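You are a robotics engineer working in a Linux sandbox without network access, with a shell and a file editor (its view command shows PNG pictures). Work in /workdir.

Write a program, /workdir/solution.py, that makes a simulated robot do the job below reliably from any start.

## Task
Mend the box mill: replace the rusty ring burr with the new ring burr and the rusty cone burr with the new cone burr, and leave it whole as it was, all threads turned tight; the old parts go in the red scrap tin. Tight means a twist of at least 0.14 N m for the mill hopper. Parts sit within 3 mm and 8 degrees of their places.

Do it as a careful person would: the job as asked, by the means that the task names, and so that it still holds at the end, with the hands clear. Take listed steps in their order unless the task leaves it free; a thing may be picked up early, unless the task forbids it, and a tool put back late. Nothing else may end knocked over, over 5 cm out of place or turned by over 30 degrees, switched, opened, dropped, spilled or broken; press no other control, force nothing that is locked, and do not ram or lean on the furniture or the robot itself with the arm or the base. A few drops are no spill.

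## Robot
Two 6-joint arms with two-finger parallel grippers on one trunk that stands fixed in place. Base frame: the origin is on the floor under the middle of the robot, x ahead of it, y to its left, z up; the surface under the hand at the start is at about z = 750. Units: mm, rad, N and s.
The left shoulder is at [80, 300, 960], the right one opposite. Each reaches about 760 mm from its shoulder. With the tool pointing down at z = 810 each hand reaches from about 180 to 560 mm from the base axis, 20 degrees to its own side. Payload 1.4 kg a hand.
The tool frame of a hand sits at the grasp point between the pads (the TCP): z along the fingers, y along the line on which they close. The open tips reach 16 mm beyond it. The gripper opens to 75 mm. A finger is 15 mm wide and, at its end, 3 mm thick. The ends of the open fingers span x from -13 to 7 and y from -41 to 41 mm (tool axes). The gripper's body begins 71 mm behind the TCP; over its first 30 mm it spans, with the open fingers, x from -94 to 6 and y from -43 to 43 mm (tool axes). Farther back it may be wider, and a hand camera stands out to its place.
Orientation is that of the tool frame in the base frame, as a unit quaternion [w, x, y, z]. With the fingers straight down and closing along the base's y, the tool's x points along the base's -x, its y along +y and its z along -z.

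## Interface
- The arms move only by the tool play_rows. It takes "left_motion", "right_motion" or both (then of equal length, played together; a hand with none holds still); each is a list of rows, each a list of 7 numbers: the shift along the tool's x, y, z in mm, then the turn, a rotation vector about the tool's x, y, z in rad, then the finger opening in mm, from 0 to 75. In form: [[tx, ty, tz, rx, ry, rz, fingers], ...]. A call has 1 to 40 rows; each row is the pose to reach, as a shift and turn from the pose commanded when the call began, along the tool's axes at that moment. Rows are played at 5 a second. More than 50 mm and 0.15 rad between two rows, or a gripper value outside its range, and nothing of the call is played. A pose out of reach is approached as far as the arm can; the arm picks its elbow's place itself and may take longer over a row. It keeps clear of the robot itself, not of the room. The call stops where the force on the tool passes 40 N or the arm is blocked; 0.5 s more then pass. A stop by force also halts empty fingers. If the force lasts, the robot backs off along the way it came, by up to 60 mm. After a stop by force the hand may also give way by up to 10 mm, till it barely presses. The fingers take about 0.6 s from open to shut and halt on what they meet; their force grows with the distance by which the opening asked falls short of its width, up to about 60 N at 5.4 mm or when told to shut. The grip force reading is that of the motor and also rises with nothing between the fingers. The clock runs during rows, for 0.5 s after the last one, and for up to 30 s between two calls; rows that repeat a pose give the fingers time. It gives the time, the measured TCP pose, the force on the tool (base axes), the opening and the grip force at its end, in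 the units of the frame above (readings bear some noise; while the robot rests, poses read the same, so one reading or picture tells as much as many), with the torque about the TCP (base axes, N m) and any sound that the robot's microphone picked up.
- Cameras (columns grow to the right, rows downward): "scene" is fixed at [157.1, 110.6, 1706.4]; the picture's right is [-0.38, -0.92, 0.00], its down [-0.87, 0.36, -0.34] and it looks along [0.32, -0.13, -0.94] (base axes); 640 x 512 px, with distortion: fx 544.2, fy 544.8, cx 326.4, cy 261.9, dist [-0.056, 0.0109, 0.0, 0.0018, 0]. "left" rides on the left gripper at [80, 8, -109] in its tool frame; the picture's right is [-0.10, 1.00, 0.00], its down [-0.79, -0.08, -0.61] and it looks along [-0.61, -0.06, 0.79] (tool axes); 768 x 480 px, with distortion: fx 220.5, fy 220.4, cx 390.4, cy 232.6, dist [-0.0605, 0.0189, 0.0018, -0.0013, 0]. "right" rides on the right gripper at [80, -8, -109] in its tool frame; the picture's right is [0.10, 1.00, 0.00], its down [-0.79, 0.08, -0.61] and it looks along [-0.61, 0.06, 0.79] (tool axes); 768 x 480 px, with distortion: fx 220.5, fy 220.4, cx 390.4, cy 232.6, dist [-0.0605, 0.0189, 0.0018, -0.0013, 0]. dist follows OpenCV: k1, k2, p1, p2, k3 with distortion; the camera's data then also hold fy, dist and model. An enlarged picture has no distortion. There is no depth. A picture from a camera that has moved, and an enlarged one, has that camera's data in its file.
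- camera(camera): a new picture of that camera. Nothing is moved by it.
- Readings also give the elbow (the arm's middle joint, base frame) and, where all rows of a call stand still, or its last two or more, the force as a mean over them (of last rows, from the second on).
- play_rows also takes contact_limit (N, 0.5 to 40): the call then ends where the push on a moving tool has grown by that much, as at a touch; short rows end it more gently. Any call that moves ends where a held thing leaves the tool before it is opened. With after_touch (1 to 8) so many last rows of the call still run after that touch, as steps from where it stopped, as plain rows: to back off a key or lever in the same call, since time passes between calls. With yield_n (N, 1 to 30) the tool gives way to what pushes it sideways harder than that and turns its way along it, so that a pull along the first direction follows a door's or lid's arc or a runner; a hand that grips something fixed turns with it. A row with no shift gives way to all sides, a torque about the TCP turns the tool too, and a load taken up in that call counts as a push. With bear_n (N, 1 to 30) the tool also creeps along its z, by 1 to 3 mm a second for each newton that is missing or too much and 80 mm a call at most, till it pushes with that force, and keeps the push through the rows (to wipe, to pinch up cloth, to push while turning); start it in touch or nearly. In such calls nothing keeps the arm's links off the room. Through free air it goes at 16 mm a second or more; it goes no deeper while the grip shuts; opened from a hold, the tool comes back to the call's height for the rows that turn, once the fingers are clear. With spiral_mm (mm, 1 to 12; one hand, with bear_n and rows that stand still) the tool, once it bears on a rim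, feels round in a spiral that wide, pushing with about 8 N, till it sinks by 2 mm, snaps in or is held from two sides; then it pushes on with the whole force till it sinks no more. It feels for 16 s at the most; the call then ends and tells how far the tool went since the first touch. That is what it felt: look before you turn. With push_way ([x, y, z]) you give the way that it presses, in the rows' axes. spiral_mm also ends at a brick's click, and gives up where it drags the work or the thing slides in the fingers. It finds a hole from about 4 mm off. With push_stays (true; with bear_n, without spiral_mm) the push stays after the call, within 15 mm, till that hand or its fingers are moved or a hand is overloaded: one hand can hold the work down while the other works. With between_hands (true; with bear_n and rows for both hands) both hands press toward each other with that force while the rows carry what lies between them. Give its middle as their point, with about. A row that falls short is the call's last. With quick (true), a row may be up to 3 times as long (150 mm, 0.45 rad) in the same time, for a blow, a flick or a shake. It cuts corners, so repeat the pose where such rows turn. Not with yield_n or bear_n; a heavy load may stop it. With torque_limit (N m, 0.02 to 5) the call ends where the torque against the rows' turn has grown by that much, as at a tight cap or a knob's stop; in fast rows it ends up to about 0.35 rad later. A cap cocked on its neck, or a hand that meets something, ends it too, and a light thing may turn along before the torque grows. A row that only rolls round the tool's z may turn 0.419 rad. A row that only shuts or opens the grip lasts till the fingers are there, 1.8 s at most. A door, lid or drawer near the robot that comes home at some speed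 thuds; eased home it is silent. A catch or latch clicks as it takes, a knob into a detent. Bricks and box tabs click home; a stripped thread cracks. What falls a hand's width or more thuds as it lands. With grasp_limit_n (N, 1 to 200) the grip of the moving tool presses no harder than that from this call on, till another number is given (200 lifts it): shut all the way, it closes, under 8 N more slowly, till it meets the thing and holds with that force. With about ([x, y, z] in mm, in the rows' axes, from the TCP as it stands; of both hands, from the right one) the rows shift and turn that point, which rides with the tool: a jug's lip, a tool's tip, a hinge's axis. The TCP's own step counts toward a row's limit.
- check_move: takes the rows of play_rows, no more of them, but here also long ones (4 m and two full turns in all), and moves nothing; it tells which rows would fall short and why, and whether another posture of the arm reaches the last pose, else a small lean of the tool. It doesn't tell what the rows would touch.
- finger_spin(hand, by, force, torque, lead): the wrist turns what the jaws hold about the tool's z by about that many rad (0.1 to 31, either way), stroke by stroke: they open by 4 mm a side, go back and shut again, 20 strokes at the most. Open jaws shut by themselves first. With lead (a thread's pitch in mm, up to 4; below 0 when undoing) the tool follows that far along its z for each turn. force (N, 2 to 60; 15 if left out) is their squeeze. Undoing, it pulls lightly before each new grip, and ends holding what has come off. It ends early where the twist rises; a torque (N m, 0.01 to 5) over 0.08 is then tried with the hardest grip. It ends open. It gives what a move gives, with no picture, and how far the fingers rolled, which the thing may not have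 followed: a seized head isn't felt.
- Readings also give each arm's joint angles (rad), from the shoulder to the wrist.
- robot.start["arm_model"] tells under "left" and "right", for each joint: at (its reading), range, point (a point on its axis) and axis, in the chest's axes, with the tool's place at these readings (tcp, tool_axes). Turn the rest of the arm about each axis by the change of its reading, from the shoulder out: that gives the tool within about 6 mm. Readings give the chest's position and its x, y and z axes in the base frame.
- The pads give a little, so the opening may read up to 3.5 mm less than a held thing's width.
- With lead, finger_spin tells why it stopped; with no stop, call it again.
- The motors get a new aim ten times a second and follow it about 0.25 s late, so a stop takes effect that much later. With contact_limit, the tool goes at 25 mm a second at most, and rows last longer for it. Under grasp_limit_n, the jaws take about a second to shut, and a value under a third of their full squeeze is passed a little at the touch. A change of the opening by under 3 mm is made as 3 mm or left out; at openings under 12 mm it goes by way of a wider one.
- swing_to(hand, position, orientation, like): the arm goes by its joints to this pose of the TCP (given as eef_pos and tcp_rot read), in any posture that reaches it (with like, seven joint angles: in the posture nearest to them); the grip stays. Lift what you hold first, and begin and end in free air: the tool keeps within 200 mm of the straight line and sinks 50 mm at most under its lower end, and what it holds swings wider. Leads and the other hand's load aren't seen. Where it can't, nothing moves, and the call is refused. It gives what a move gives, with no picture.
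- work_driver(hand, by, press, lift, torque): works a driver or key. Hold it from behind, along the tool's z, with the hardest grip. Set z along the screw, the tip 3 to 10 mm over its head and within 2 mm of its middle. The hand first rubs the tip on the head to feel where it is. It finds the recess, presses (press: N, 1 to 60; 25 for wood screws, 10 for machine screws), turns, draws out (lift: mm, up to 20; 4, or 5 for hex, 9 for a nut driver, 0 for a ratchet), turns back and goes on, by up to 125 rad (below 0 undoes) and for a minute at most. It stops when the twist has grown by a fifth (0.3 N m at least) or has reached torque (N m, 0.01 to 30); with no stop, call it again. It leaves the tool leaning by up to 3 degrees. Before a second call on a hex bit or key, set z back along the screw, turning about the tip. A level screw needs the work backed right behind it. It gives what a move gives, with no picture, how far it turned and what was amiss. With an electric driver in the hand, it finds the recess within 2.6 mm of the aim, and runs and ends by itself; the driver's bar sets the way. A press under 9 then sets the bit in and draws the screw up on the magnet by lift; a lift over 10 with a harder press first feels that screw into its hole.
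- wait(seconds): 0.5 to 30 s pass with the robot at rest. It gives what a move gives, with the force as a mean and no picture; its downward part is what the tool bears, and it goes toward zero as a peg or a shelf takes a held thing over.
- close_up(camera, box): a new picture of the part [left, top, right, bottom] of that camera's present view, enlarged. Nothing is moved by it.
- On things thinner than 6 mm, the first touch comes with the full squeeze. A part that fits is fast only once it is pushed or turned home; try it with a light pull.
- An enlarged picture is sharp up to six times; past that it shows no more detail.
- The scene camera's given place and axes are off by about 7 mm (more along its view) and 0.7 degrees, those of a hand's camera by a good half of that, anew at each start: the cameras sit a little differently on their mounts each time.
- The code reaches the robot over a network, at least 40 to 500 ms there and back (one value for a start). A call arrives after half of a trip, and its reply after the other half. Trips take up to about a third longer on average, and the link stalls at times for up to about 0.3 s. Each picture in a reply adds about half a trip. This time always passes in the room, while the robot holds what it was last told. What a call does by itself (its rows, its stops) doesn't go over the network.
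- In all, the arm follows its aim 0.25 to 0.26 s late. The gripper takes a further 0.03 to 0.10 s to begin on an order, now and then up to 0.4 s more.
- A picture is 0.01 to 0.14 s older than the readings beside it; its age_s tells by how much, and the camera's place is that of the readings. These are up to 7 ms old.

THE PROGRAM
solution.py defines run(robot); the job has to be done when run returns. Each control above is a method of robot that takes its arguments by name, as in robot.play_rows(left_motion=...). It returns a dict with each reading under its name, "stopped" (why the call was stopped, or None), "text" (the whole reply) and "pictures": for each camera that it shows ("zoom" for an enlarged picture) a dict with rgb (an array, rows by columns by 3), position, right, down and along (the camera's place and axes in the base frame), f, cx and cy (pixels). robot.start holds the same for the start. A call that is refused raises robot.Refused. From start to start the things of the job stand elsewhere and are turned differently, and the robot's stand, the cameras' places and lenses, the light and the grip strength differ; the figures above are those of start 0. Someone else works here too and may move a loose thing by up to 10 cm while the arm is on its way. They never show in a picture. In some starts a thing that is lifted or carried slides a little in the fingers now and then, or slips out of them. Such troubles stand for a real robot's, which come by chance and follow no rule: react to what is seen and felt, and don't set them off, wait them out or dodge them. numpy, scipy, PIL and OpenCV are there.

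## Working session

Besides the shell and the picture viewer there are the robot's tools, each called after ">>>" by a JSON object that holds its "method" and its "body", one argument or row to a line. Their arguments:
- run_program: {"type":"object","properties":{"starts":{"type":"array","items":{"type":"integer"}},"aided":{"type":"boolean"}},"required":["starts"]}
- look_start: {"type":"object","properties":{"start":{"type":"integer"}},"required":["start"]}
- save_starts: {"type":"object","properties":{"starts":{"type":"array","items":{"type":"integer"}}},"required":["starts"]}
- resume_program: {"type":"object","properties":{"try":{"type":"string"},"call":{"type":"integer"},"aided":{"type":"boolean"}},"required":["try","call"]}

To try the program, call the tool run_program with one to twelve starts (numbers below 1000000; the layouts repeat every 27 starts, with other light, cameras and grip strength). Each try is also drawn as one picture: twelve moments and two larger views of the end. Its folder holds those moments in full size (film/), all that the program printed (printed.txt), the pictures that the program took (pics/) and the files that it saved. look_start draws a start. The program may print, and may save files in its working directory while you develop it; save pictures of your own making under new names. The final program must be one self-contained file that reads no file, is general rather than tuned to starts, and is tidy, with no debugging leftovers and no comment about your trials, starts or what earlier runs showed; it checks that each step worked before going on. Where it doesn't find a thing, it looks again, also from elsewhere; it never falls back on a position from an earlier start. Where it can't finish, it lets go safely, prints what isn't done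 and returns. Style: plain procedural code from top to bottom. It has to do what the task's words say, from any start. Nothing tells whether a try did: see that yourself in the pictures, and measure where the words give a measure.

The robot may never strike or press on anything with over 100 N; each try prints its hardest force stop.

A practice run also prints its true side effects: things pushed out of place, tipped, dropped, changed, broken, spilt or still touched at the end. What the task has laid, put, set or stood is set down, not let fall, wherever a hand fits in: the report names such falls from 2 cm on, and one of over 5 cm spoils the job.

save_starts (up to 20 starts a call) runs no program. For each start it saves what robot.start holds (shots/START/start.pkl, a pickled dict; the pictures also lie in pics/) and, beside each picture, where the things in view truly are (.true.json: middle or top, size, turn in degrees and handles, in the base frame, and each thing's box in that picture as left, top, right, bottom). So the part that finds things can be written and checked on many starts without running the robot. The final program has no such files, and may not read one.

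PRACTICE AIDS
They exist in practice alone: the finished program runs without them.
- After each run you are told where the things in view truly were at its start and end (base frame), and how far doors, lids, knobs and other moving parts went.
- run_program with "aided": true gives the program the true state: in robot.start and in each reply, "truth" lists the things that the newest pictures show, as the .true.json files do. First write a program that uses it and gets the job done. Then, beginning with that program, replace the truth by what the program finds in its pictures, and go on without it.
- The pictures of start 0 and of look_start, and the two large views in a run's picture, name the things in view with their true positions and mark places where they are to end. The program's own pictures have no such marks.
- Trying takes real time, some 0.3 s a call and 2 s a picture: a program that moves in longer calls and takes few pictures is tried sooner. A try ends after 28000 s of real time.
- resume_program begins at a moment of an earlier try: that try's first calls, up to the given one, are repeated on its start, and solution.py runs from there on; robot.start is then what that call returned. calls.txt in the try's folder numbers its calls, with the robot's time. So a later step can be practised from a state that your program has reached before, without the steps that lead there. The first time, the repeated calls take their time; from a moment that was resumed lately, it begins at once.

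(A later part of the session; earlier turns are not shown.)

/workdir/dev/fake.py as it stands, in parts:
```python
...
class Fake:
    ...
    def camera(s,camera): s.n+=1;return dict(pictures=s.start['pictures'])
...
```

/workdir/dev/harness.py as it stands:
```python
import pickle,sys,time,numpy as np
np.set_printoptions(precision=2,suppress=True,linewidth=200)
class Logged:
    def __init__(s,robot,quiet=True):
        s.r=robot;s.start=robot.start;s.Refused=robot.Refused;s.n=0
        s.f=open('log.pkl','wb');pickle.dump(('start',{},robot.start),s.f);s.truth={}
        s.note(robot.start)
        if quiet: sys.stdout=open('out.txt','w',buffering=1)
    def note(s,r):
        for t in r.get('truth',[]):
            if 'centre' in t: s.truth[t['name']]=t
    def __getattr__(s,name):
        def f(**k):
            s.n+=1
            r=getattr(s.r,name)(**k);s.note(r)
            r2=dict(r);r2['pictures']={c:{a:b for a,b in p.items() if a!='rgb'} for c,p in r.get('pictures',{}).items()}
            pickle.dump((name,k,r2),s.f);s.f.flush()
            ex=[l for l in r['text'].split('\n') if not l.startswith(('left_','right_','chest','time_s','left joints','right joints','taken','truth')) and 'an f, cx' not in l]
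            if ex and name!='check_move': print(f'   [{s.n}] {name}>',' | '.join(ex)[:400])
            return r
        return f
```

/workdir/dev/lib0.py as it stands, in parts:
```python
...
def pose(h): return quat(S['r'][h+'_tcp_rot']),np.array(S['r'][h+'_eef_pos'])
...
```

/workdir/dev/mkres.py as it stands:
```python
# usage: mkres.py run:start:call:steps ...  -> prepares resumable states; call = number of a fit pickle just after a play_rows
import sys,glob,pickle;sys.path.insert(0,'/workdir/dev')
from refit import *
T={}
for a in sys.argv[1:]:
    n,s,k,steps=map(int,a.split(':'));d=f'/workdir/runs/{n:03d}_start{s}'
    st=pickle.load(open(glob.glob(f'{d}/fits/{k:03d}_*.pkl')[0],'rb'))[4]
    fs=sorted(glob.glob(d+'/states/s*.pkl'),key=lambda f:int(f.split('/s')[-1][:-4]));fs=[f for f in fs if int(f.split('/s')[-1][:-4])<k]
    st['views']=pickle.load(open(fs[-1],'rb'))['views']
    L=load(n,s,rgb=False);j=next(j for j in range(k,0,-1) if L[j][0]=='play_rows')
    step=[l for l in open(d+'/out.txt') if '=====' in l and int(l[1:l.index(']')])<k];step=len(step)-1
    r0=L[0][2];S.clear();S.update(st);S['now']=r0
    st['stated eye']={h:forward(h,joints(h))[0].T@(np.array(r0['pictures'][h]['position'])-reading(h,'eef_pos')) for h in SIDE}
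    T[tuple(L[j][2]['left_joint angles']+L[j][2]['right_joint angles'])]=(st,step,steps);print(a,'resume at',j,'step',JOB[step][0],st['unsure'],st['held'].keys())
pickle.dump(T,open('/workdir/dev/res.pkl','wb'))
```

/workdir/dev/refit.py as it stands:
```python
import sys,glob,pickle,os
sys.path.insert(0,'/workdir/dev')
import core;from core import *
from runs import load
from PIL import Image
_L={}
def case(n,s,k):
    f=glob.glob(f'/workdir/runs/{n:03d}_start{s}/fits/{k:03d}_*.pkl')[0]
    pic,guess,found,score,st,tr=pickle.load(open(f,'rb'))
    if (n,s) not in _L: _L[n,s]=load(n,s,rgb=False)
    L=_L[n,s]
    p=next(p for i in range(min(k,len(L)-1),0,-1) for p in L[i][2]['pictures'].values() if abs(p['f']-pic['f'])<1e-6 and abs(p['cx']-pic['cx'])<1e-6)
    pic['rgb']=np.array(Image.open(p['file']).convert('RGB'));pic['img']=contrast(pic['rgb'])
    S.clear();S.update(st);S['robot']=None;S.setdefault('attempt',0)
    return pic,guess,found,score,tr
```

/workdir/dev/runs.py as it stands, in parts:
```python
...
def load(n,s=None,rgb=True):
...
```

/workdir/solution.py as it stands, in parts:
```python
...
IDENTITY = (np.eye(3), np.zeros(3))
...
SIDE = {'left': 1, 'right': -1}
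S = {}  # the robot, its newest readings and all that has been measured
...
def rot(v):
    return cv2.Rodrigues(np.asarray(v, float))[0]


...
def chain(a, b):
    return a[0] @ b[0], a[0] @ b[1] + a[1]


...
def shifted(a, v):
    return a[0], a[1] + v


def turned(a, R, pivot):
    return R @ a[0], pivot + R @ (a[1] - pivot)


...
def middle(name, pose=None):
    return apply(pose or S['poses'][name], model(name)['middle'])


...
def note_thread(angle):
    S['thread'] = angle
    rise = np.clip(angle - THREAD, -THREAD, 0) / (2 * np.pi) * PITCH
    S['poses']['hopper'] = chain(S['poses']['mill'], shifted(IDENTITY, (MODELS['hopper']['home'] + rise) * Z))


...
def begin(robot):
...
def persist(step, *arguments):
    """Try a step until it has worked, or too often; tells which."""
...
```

```bash
cd /workdir; python3 dev/mkres.py 30:117:239:1; cat > dev/sol_res2.py <<'EOF'
import sys,pickle; sys.path.insert(0,'/workdir/dev')
import numpy as np, core
from core import *
from harness import Logged
def run(robot):
    r=Logged(robot);T=pickle.load(open('/workdir/dev/res.pkl','rb'));q=np.array(r.start['left_joint angles']+r.start['right_joint angles'])
    key=min(T,key=lambda k:abs(q-k).sum())
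    if abs(q-key).sum()<.2:
        S.clear();S.update(T[key][0],robot=r,now=r.start)
        e=core.either_way_up;core.either_way_up=lambda name,pose:e(name,pose) if name!='rusty ring' else [pose,turned(pose,rot(np.pi*pose[0][:,0]),middle(name,pose))]
        print(persist(bring,'rusty ring','table'),S['poses']['rusty ring'])
    else:
        r.start=dict(r.start,pictures={h:r.camera(camera=h)['pictures'][h] for h in SIDE})
        begin(r);persist(get_ready);S['crank turn']=np.eye(3)
        for n in('rusty ring','rusty cone'): S['poses'][n]=chain(S['poses']['mill'],shifted(IDENTITY,85*Z))
        note_thread(0);S['unsure']-={'new ring','new cone'}
        S['poses']['new ring']=np.eye(3),np.array([356.,91,750]);S['poses']['new cone']=np.eye(3),np.array([354.,-8,750])
        S['poses']['crank']=np.eye(3),np.array([660.,215,750]);S['unsure'].add('crank')
        print(persist(bring,'crank','table'),S['poses']['crank'])
    persist(stand_back)
EOF
cp dev/sol_res2.py solution.py
```

```text
30:117:239:1 resume at 238 step put the rusty ring burr in the tin set() dict_keys([])
```

>>> {"method": "resume_program", "body": {
  "try": "039_start159",
  "call": 209,
  "aided": true
}}

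```text
start 159: the program ran to its end; ended at 934 s after 116 calls; force stops 0; side effects: none; picture: runs/040_start159/film.png
truly, at the start (base frame, mm): box mill middle [518.0, 244.0, 826.0], turned -68.0 degrees; new ring burr middle [517.0, -137.0, 776.0], turned 54.0 degrees; new cone burr middle [540.0, -248.0, 783.0], turned -136.0 degrees; mill hopper middle [518.0, 244.0, 860.0], turned -68.0 degrees; mill crank middle [531.0, 212.0, 906.0], turned -68.0 degrees; red scrap tin top [618.0, 27.0, 754.0], turned -81.0 degrees; spares board middle [538.0, -200.0, 758.0], turned -90.0 degrees; red scrap tin middle [618.0, 27.0, 764.0], turned -81.0 degrees; shallow washing basket middle [460.0, 690.0, 772.0], turned 0.0 degrees; blue gym shorts middle [470.0, 698.0, 785.0], its own corners (two of the hem, then the upper outer ends) [[501.0, 741.0, 755.0], [403.0, 721.0, 755.0], [404.0, 759.0, 774.0], [480.0, 808.0, 756.0]], the middle of its top edge [384.0, 696.0, 807.0], 21% lying open
truly, at the end (base frame, mm): box mill middle [518.0, 244.0, 826.0], turned -68.0 degrees; new ring burr middle [356.0, 91.0, 760.0], turned 64.0 degrees; new cone burr middle [354.0, -8.0, 767.0], turned -116.0 degrees; mill hopper middle [518.0, 244.0, 860.0], turned -68.0 degrees; mill crank middle [666.0, 215.0, 760.0], turned 179.0 degrees; red scrap tin top [618.0, 27.0, 754.0], turned -81.0 degrees; blue gym shorts middle [470.0, 698.0, 785.0], its own corners (two of the hem, then the upper outer ends) [[501.0, 741.0, 755.0], [403.0, 721.0, 755.0], [404.0, 759.0, 774.0], [480.0, 808.0, 756.0]], the middle of its top edge [384.0, 696.0, 807.0], 21% lying open; shallow washing basket middle [460.0, 690.0, 772.0], turned 0.0 degrees; spares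 board middle [538.0, -200.0, 758.0], turned -90.0 degrees
```

```bash
cd /workdir; d=$(ls -d runs/040*); echo $d; cat $d/printed.txt | tail -20; grep -v " spot \|travel" $d/out.txt | cut -c1-230 | tail -60
```

```text
runs/040_start159
[5]   rough mill 0.87 moved [-1.6  1.   3.8 -0.6 -0.9 -0.5] at [532.3 245.2 763.5]
[6]   rough tin 0.96 moved [ 13.7 -45.3  -1.8   0.1  -1.4   3.7] at [654.3  31.6 773.7]
[10]   rough board 0.95 moved [ 8.2  1.8 -3.5  1.5  7.4  1.9] at [ 528.1 -201.4  728.3]
[13] mount left 0.86 [-0.95  0.8   3.27]
[14]   rough mill 0.88 moved [ -1.4 -15.6   6.8  -2.5  -2.9   0. ] at [529.3 235.4 756.8]
[14] offsets left [-0.01  0.37  0.32  2.43  2.   -0.96] miss 0.08 [507.57 252.25 749.93]
[16]   rough mill 0.84 moved [-4.8  4.2 -1.5  0.3  1.3 -0.1] at [502.8 256.4 748.5]
[16] offsets left [-0.02  0.14  0.64  2.25  1.21 -4.1 ] miss 0.75 [506.49 251.82 750.02]
[18]   rough mill 0.8 moved [-0.4 -0.6 -0.2  0.   0.1  0.1] at [506.1 251.2 749.8]
[18] offsets left [-0.    0.11  0.68  2.2   1.23 -3.98] miss 1.06 [506.47 251.44 750.05]
[20]   rough mill 0.89 moved [ 0.4 -2.1  0.   0.1 -0.  -0.2] at [506.9 249.4 750. ]
[20] offsets left [-0.    0.01  0.79  2.2   1.19 -4.02] miss 1.94 [506.18 250.7  750.16]
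[25] mount right 0.78 [-1.49  2.71  5.51]
[26]   rough board 0.96 moved [ 5.7 -6.3 -3.8 -2.1  2.2  0.1] at [ 534.4 -206.   746.2]
[26] offsets right [-0.01 -0.17 -0.21 -2.2  -1.47  0.69] miss 0.08 [ 549.58 -194.06  750.08]
[28]   rough board 0.95 moved [-1.2  0.6  0.3 -0.2  0.3  0.1] at [ 548.4 -193.4  750.3]
[28] offsets right [ 0.   -0.19 -0.19 -2.26 -1.36  1.48] miss 0.49 [ 549.5  -193.81  750.09]
[30]   rough board 0.95 moved [ 2.3  0.3  0.7  0.1 -0.  -0.1] at [ 551.8 -193.5  750.7]
[30] offsets right [ 0.   -0.62  0.59 -2.6  -1.38  1.33] miss 1.21 [ 548.58 -194.18  749.85]
[37]   rough board 0.98 moved [ 0.1  1.6  0.4  0.3 -0.6 -0.1] at [ 548.7 -192.6  750.4]
[37] offsets right [ 0.01 -0.67  0.67 -2.45 -1.19  1.89] miss 1.75 [ 547.28 -194.84  749.7 ]
[40]   rough tin 0.98 moved [-46.5  -0.2   1.6  -0.9   0.   -3.2] at [612.5  31.1 751.6]
[46]   candidates crank [  0.57 659.28 216.43 761.34  91.69] [  0.26 651.27 217.9  759.84 100.61] [  0.21 649.81 218.25 768.   171.18] [  0.2  656.2  218.1  759.08   9.64]
[48]   measure crank 0.57 moved [ 4.3  0.5 -3.7  0.  -0.4 -0.3] at [693.5 206.7 757.6]
[49]   scrutiny crank 0.41 mottled 0.08 [663.64 217.12 757.42] 91.64
[51]   measure crank 0.23 moved [ 4.5  0.   2.3 -4.4  2.3 -0.1] at [624.1 217.5 763.2]
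[54]   scrutiny crank 0.15 mottled 0.06 [655.67 217.76 760.88] 105.47
Trouble: no hand can move the crank
[61]   candidates crank [  0.56 662.49 216.15 758.79  91.32] [  0.25 645.15 216.45 758.64  97.35] [  0.23 751.3  133.6  760.09  20.46] [  0.22 647.99  76.19 757.55 107.72]
[63]   measure crank 0.56 moved [ 2.6  0.1 -0.5 -0.5  1.1 -0.2] at [695.1 206.  758.8]
[64]   scrutiny crank 0.49 mottled 0.08 [665.16 216.32 758.76] 91.84
Trouble: no hand can move the crank
[72]   candidates crank [  0.62 663.35 216.85 760.25  90.06] [  0.27 656.69 216.66 758.18  15.98] [  0.26 653.92 217.2  762.03  88.12] [  0.23 638.57 217.01 760.41  89.15]
[74]   measure crank 0.76 moved [-3.9  1.2  3.3 -1.5  1.   0.2] at [689.4 207.8 763.6]
[75]   scrutiny crank 0.76 mottled 0.07 [659.45 217.97 763.78] 91.6
Trouble: no hand can move the crank
[85]   candidates crank [  0.63 662.15 216.21 759.82  89.1 ] [  0.22 654.83 217.57 761.82 161.82] [  0.19 654.03  71.1  773.71 169.15] [  0.19 664.58 205.63 761.2   90.4 ]
[87]   measure crank 0.85 moved [-3.2  1.4  3.7 -2.3  1.4 -0.3] at [688.9 207.4 763.7]
[88]   scrutiny crank 0.73 mottled 0.09 [658.99 217.77 763.79] 91.41
Trouble: no hand can move the crank
[96]   candidates crank [  0.59 659.76 215.37 762.37  90.14] [  0.3  656.03 218.31 760.05   4.72] [  0.26 650.03 216.3  762.32  82.61] [  0.19 650.06 215.34 763.71 159.88]
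[98]   measure crank 0.76 moved [-2.   1.1  1.1 -1.9  0.3  0.3] at [687.6 206.1 763.1]
[99]   scrutiny crank 0.34 mottled 0.07 [657.69 216.34 763.29] 92.01
[101]   measure crank 0.34 moved [-2.2  0.5  0.9  0.8 -0.1  1.6] at [684.3 215.5 753.5]
[102]   scrutiny crank 0.17 mottled 0.07 [653.7  217.86 760.96] 4.78
[104]   measure crank 0.22 moved [ 3.1 -1.2 -2.5 -0.1  0.5  2.6] at [621.6 213.9 759.9]
[105]   scrutiny crank 0.15 mottled 0.05 [653.08 216.53 759.53] 82.79
Trouble: no hand can move the crank
[112]   candidates crank [  0.65 662.05 215.49 759.62  95.43] [  0.3  657.7   74.77 768.29 171.54] [  0.26 664.21 198.45 760.33  82.07] [  0.25 653.42 215.89 761.23  94.94]
[114]   measure crank 0.86 moved [-2.7  2.4  2.7  3.   0.6 -0.2] at [689.3 207.7 763.2]
[115]   scrutiny crank 0.77 mottled 0.08 [659.42 218.05 763.2 ] 92.39
Trouble: no hand can move the crank
False (array([[-1.  ,  0.02,  0.01],
       [ 0.01,  0.04,  1.  ],
       [ 0.01,  1.  , -0.04]]), array([689.29, 207.66, 763.18]))
```

```bash
cd /workdir; ls; ls dev src; wc -l src/*.py dev/solution_039.py; diff -r src src_039
```

```text
dev
m0.png
m1.png
m2.png
m3.png
m4.png
m5.png
pics
runs
sheet.png
shots
solution.py
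src
src_026
src_028
src_030
src_036
src_037
src_039
start0
t1.py
v.png
v2.png
dev:
__pycache__
build.py
built.py
bundle.py
cache
cal1.pkl
cal1.py
cal2.py
cal3.py
cal4.py
cal5.pkl
cal5.py
cal5full.pkl
cal6.py
cal7.py
cal8.py
closeset.pkl
closeset.py
core.py
dig.sh
ds.py
e1.state
e2.state
e3.state
e4.state
e5.state
e6.state
e7.state
e8.state
e9.state
ed.py
evalsearch.py
exp.py
fake.py
fit1.py
fit2.py
fit3.py
fit4.py
fit5.py
fit6.py
fit7.py
harness.py
kin.py
kin0.py
layouts.py
lib0.py
mc.py
mc2.py
mkres.py
mont.py
refit.py
res.pkl
runs.py
searchset.pkl
searchset.py
seeset.py
show.py
sol_dev.py
sol_drop.py
sol_res.py
sol_res2.py
solution_036.py
solution_037.py
solution_039.py
span.sh
src_old
t2.py
t3.py
tin_eval.py
tin_eval2.py
tin_eval3.py
tin_eval4.py
tin_eval5.py
vis0.py

src:
a_head.py
b_arm.py
c_edges.py
d_fit.py
e_state.py
f_room.py
g_see.py
h_plan.py
i_work.py
j_run.py
   134 src/a_head.py
   148 src/b_arm.py
   185 src/c_edges.py
   193 src/d_fit.py
    69 src/e_state.py
   141 src/f_room.py
   352 src/g_see.py
   188 src/h_plan.py
   268 src/i_work.py
   142 src/j_run.py
  1791 dev/solution_039.py
  3611 total
diff -r src/h_plan.py src_039/h_plan.py
5d4
< KNOB = 67 * X  # held here, the crank is only carried to where its hub can be taken
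53,56c52,53
<     """Ways to put the fingers on either side of the part as it lies: its turns, the point held, the depth and a cost."""
<     R, holds = S['poses'][name][0], [(height * Z, depth) for height, depth in model(name)['holds']]
<     if name.endswith('ring') and R[2, 2] < -0.7:
<         holds = [(2 * model(name)['middle'] - point, depth) for point, depth in holds]
---
>     """Sets of turns that put the fingers on either side of the part as it lies, each with the points to hold."""
>     R, holds = S['poses'][name][0], model(name)['holds']
58,67c55,59
<         return [(rot(heading(R[2]) * Z) @ SPINS, *hold, 0.2 * k) for k, hold in enumerate(holds)]
<     across, along = SPINS[abs(wrap(np.arange(36), 18)) <= 4], SPINS[abs(wrap(np.arange(36) - 9, 18)) <= 2]
<     if R[2, 2] > 0.7:
<         by_hub, by_knob = [(spin[None], *holds[0], 0) for spin in across], [(SPINS, KNOB + 20 * Z, 10, 2)]
<     elif R[2, 2] < -0.7:
<         by_hub, by_knob = [(spin[None], 8 * Z, 10, 0) for spin in across], [(spin[None], KNOB + 11 * Z, 10, 2) for spin in across[::2]]
<     else:  # lying: with a finger between hub and knob, or by the hub's ends
<         by_the_ends = np.array([rot(way * np.pi / 2 * X) for way in (1, -1)])
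<         by_hub, by_knob = [(along, *holds[1], 0), (by_the_ends, 10 * Z, 13, 0)], [(along, KNOB + 20 * Z, 13, 2)]
<     return by_hub + by_knob * (not on_spindle(S['poses'][name]))
---
>         return [(rot(heading(R[2]) * Z) @ SPINS, holds)]
>     if abs(R[2, 2]) > 0.7:  # standing or upside down: across its arm
>         return [(SPINS[[k]], holds[:1] if R[2, 2] > 0 else [(8, 10)]) for k in range(36) if abs(wrap(k, 18)) <= 4]
>     by_the_ends = np.array([rot(way * np.pi / 2 * X) for way in (1, -1)])
>     return [(SPINS[[9, 27]], holds[1:]), (by_the_ends, [(10, 13)])]  # lying: between hub and knob, or by the hub's ends
73c65
<     for spins, point, depth, extra in approaches(name):
---
>     for spins, holds in approaches(name):
77,79c69,71
<             if len(R):
<                 poses = R, apply(pose, point) - depth * R[:, :, 2]
<                 cost, choice = easiest(hand, poses, extra + 6 * R[:, 2, 1] ** 2, lift_for(name), tight)
---
>             for k, (height, depth) in enumerate(holds if len(R) else ()):
>                 poses = R, apply(pose, height * Z) - depth * R[:, :, 2]
>                 cost, choice = easiest(hand, poses, 0.2 * k + 6 * R[:, 2, 1] ** 2, lift_for(name), tight)
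122c114
<         if hand != S['worker'] or -hold[0][2, 2] < np.cos(33 * DEG) or hold[1] @ X > KNOB @ X / 2:
---
>         if hand != S['worker'] or -hold[0][2, 2] < np.cos(33 * DEG):
```

```bash
cd /workdir; cp dev/solution_039.py solution.py; cat src/a_head.py src/h_plan.py
```

```text
"""Mend the box mill: take it apart, change both burrs and build it up again.

Things are found by drawing models of their edges onto the hand cameras' pictures.  The same fits, from several
sides, tell by how much the arms' joints read wrong.  Each step of JOB measures its own result; if that is amiss,
it raises Trouble, whatever has gone missing is searched for, and the step is tried again.
Units are mm, rad and N.  A pose is a pair (rotation matrix, position).
"""
from contextlib import suppress

import cv2
import numpy as np
from scipy.spatial.transform import Rotation

X, Y, Z = np.eye(3)
DEG = np.pi / 180
IDENTITY = (np.eye(3), np.zeros(3))
TABLE = 750.0
SIDE = {'left': 1, 'right': -1}
S = {}  # the robot, its newest readings and all that has been measured


class Trouble(Exception):
    """A step did not work out."""


# ---------------------------------------------------------------- geometry

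def unit(v):
    return v / (np.linalg.norm(v, axis=-1, keepdims=True) + 1e-12)


def norm(v):
    return float(np.linalg.norm(v))


def rot(v):
    return cv2.Rodrigues(np.asarray(v, float))[0]


def rotvec(R):
    return Rotation.from_matrix(R).as_rotvec()


def wrap(angle, period=2 * np.pi):
    return (angle + period / 2) % period - period / 2


def heading(v):
    return float(np.arctan2(v[1], v[0]))


def level(angle):
    return np.array([np.cos(angle), np.sin(angle), 0.0])


def lean(pose):
    return float(np.arccos(np.clip(pose[0][2, 2], -1, 1)))


def chain(a, b):
    return a[0] @ b[0], a[0] @ b[1] + a[1]


def inverse(a):
    return a[0].T, -a[0].T @ a[1]


def apply(a, points):
    return np.asarray(points, float) @ a[0].T + a[1]


def shifted(a, v):
    return a[0], a[1] + v


def turned(a, R, pivot):
    return R @ a[0], pivot + R @ (a[1] - pivot)


def gap(a, b):
    """Shift and rotation vector that lead from pose a to pose b."""
    return np.r_[b[1] - a[1], rotvec(b[0] @ a[0].T)]


def nudged(a, step):
    return rot(step[3:]) @ a[0], a[1] + step[:3]


def line(a, b, mm=25.0, rad=0.1):
    step = gap(a, b)
    n = int(max(1, np.ceil(norm(step[:3]) / mm), np.ceil(norm(step[3:]) / rad)))
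    return [nudged(a, step * i / n) for i in range(1, n + 1)]


# ---------------------------------------------------------------- convex solids

def block(xs, ys, zs):
    return np.array([[xs[i], ys[j], z] for z in zs for i, j in ((0, 0), (1, 0), (1, 1), (0, 1))], float)


def drum(r0, z0, r1, z1, x=0.0):
    return np.array([1.02 * r * level(k * 30 * DEG) + [x, 0, z] for r, z in ((r0, z0), (r1, z1)) for k in range(12)])


def faces(lumps):
    """Fourteen planes for each lump; a lump's corners go round its bottom, then round its top."""
    solids = []
    for corners in lumps:
        low, high = np.split(corners, 2)
        normals = unit(np.cross(np.roll(low, -1, axis=0) - low, high - low))
        normals *= np.sign(((low - corners.mean(0)) * normals).sum(1))[:, None]
        planes = np.vstack([np.c_[normals, -(normals * low).sum(1)], [*-Z, low[0, 2]], [*Z, -high[0, 2]]])
        solids.append(np.resize(planes, (14, 4)))
    return np.array(solids)


def placed(solids, pose, margin=0.0):
    normals = solids[..., :3] @ pose[0].T
    return np.dstack([normals, solids[..., 3] - normals @ pose[1] - margin])


def distances(solids, points):
    """How far each point is from each solid, at least; below zero it is inside."""
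    return (solids[..., :3] @ points.T + solids[..., 3:]).max(1)


def hidden(points, eye, solids):
    """Which points the solids hide from the eye."""
    start = solids[..., :3] @ points.T + solids[..., 3:]
    rate = (solids[..., :3] @ eye + solids[..., 3])[..., None] - start + 1e-9
    t = -start / rate
    return (np.where(rate < 0, t, 0).max(1) < np.where(rate > 0, t, 1).min(1).clip(max=1)).any(0)


# ---------------------------------------------------------------- choosing grips and places
# A grip is the part's pose in the tool frame.  A goal is 'mill', 'tin', 'table' (upright) or 'side' (lying).

SPINS = np.array([rot(yaw * DEG * Z) for yaw in range(0, 360, 10)])
KNOB = 67 * X  # held here, the crank is only carried to where its hub can be taken


def upward(point):
    """The way in which to leave a point: straight up, but slanting outward by the edge of the robot's stand."""
    beyond = BODY[0, :4] @ np.r_[point, 1]
    return Z + 0.6 * BODY[0, beyond.argmax(), :3] * (beyond.max() < 25)


def tightness(hand, name, grip=None):
    """A measure for poses of the tool: how crowded it is round this part and on the way up.
    With a grip, the part in the fingers counts too.  The fingers must not take the tin's wall along with the part."""
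    solids, fingers = obstacles(hand, [name]), hand_balls(model(name)['gape'])
    loaded = np.vstack([fingers, load_balls(name, grip)]) if grip else fingers
    walls = placed(MODELS['tin']['solids'], S['poses']['tin'])
    shutting = np.vstack([hand_balls(model(name)['width'] + more)[:, :3] for more in (-8, 4)])

    def measure_at(pose):
        worst = 0 if distances(walls, apply(pose, shutting)).min() > 1 else np.inf
        for rise, balls in ((0, fingers), (12, loaded), (HOVER, fingers)):
            if worst < np.inf:
                worst = max(worst, crowding(hand, shifted(pose, rise * upward(pose[1])), balls, solids))
        return worst
    return measure_at


def easiest(hand, poses, costs, rise, tight):
    """Among the tool's poses, the one that is easiest to take and to leave upward: cost and pose."""
    costs = costs + np.maximum(strain(hand, poses), strain(hand, shifted(poses, rise * Z)))
    R, p = np.broadcast_to(poses[0], costs.shape + (3, 3)), np.broadcast_to(poses[1], costs.shape + (3,))
    least, choice, tried = np.inf, None, 0
    ranks = np.unique(np.geomspace(1, np.isfinite(costs).sum() + 1, 600).astype(int).clip(max=costs.size)) - 1
    for i in zip(*np.unravel_index(np.argsort(costs, axis=None)[ranks], costs.shape)):
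        if costs[i] >= least or tried > 60:
            break
        cost = costs[i] + tight((R[i], p[i]))
        tried += cost < np.inf
        if cost < least:
            least, choice = cost, (R[i], p[i])
    return least, choice


def lift_for(name):
    pose = S['poses'][name]
    return max(TABLE + ALOFT - apply(pose, model(name)['corners'])[:, 2].min(), 0) if on_spindle(pose) else HOVER


def approaches(name):
    """Ways to put the fingers on either side of the part as it lies: its turns, the point held, the depth and a cost."""
    R, holds = S['poses'][name][0], [(height * Z, depth) for height, depth in model(name)['holds']]
    if name.endswith('ring') and R[2, 2] < -0.7:
        holds = [(2 * model(name)['middle'] - point, depth) for point, depth in holds]
    if name != 'crank':
        return [(rot(heading(R[2]) * Z) @ SPINS, *hold, 0.2 * k) for k, hold in enumerate(holds)]
    across, along = SPINS[abs(wrap(np.arange(36), 18)) <= 4], SPINS[abs(wrap(np.arange(36) - 9, 18)) <= 2]
    if R[2, 2] > 0.7:
        by_hub, by_knob = [(spin[None], *holds[0], 0) for spin in across], [(SPINS, KNOB + 20 * Z, 10, 2)]
    elif R[2, 2] < -0.7:
        by_hub, by_knob = [(spin[None], 8 * Z, 10, 0) for spin in across], [(spin[None], KNOB + 11 * Z, 10, 2) for spin in across[::2]]
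    else:  # lying: with a finger between hub and knob, or by the hub's ends
        by_the_ends = np.array([rot(way * np.pi / 2 * X) for way in (1, -1)])
        by_hub, by_knob = [(along, *holds[1], 0), (by_the_ends, 10 * Z, 13, 0)], [(along, KNOB + 20 * Z, 13, 2)]
    return by_hub + by_knob * (not on_spindle(S['poses'][name]))


def grips(hand, name):
    """For each slant of the fingers to the part, the easiest way to take it as it lies: (cost, grip)."""
    pose, tight, ways = S['poses'][name], tightness(hand, name), []
    for spins, point, depth, extra in approaches(name):
        for slant in range(-175, 185, 5):
            R = pose[0] @ spins @ pointing(0, slant * DEG)
            R = R[(R[:, 2, 2] < -0.5) & (abs(R[:, 2, 1]) < 0.45)]
            if len(R):
                poses = R, apply(pose, point) - depth * R[:, :, 2]
                cost, choice = easiest(hand, poses, extra + 6 * R[:, 2, 1] ** 2, lift_for(name), tight)
                if choice:
                    ways.append((cost, chain(inverse(choice), pose)))
    return ways


def table_spots(name, taker):
    """Free points of the table near the things on it, and how ill each would suit the hand that comes for the part."""
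    points = GRID[::5, ::5].reshape(-1, 3)
    near = distances(fence([S['poses'][big][1] for big in BIG], 180 - model(name)['size']), points)[0] < 0
    free = distances(np.vstack(solids_about([name])), points + 3 * Z).min(0) - min(model(name)['size'], 32)
    ok, away = near & (free > 12) & (points[:, 0] > 240), span(taker, points)
    costs = 30 / free.clip(12, 60) + ((away - 350) / 120) ** 2 + 4 * (abs(away - 345) > 110)
    return points[ok], costs[ok]


def from_the_top(name, R):
    """The tool's pose, as seen from the foot of a lying part, in which it can take the part to stand it up."""
    height, depth = model(name)['holds'][0]
    turn = pointing(heading(-R[:, 2]), 35 * DEG)
    return turn, height * R[:, 2] - depth * turn[:, 2]


def ways_to_rest(hand, name, grip, goal):
    """The attitudes in which this grip can set the part down: (cost, pose over the origin).
    A part may be let go of a little askew, as it then rocks to its rest."""
    tilts = {'tin': model(name)['tilts'], 'table': (0,), 'side': model(name)['tilts'][1:2]}[goal]
    axis, leans = grip[0][1], (0, -10, 10, -18, 18)
    if name == 'crank' and abs(axis[0]) < 0.9:  # it rests only with its arm level, so it is tipped over sideways
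        axis, leans = X, (0, 45, -45) if goal == 'side' else (0,)
    ways = [(6 * (off * DEG) ** 2, spin @ rot((tilt + off) * DEG * axis))
            for tilt in {*tilts, *np.negative(tilts)} for off in leans for spin in SPINS]
    if goal == 'tin':
        across = level(bearing(hand, middle('tin')) + np.pi / 2)
        ways += [(6 * tip ** 2, rot(-tip * across) @ R) for cost, R in ways if not cost for tip in (0.2, 0.4, 0.6)]
    return [(cost, resting(name, R, np.zeros(3))) for cost, R in ways if R[2] @ grip[0][2] < -0.5]


def choose_place(hand, name, grip, goal, taker):
    """The easiest pose in which to leave the part at that goal: its cost, and the pose or None."""
    shape, hold, tight_empty = model(name), inverse(grip), tightness(hand, name)
    tight = tight_empty if goal == 'mill' else tightness(hand, name, grip)
    if goal == 'mill':
        if hand != S['worker'] or -hold[0][2, 2] < np.cos(33 * DEG) or hold[1] @ X > KNOB @ X / 2:
            return np.inf, None
        mill = S['poses']['mill']
        R = mill[0] @ (S['crank turn'][None] if name == 'crank' else SPINS)
        feet, costs, rise = apply(mill, shape['home'] * Z), 0, ALOFT - shape['home']
    else:
        ways = ways_to_rest(hand, name, grip, goal)
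        if goal == 'tin':
            points = apply(S['poses']['tin'], [[x, y, 4] for x in range(-44, 45, 11) for y in range(-30, 31, 10)])
            costs = np.zeros(len(points))
        else:
            points, costs = table_spots(name, taker if goal == 'table' else hand)
        if not ways or not len(points):
            return np.inf, None
        R = np.array([pose[0] for _, pose in ways])[:, None]
        feet = np.array([pose[1] for _, pose in ways])[:, None] + points
        costs, rise = np.array([cost for cost, _ in ways])[:, None] + costs, HOVER
    if goal == 'side':
        next_grips = [from_the_top(name, pose[0]) for _, pose in ways]
        turns, shifts = (np.array(column)[:, None] for column in zip(*next_grips))
        costs = costs + strain(hand, (turns, feet + shifts))

    def trouble(pose):
        part = chain(pose, grip)
        return tight(pose) + (tight_empty(shifted(from_the_top(name, part[0]), part[1])) if goal == 'side' else 0)

    cost, choice = easiest(hand, (R @ hold[0], feet + R @ hold[1]), costs, rise, trouble)
    return cost, choice and chain(choice, grip)


def plan(name, aim):
    """The next move of a part toward its aim: hand, grip, goal and the part's pose there."""
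    taker = nearest_hand(middle('tin'), S['calibrated']) if aim == 'tin' else S['worker']
    if holder(name):
        ways = [(0, holder(name), S['held'][holder(name)][1])]
    else:
        ways = [(cost, hand, grip) for hand in S['calibrated'] for cost, grip in grips(hand, name)]
    for goal in dict.fromkeys((aim, 'table', 'side')):
        moves = []
        for cost, hand, grip in sorted(ways, key=lambda way: way[0]):
            if len(moves) < 8:
                more, pose = choose_place(hand, name, grip, goal, taker)
                if pose:
                    moves.append((-cost - more, (hand, grip, goal, pose)))
        if moves:
            dbg_plan(name, -best(moves)[0], *best(moves)[1])
            return best(moves)[1]
    if not holder(name):
        S['unsure'].add(name)
    raise Trouble('no hand can move the %s' % name)


def hopper_stroke(hand, way):
    """The widest easy turn of the hand round the hopper: the tool's first pose in the mill's frame, and the angle."""
    mill, tight = S['poses']['mill'], tightness(hand, 'hopper')
    ahead = bearing(hand, mill[1]) - heading(mill[0][:, 0])
    for half in range(100, 10, -10):
        for tilt in (10, 15, 20, 25, 30):
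            turns = [pointing(ahead + way * yaw * DEG, tilt * DEG) for yaw in range(-half, half + 1, 10)]
            poses = [(R, 116 * Z - 10 * R[:, 2]) for R in turns]
            if all(strain(hand, shifted(chain(mill, pose), rise * Z)) < 1.2 and tight(chain(mill, pose)) < 3
                   for pose in poses for rise in (0, HOVER)):
                dbg('stroke', half, tilt)
                return poses[0], 2 * half * DEG
    raise Trouble('the hopper is out of reach')
```

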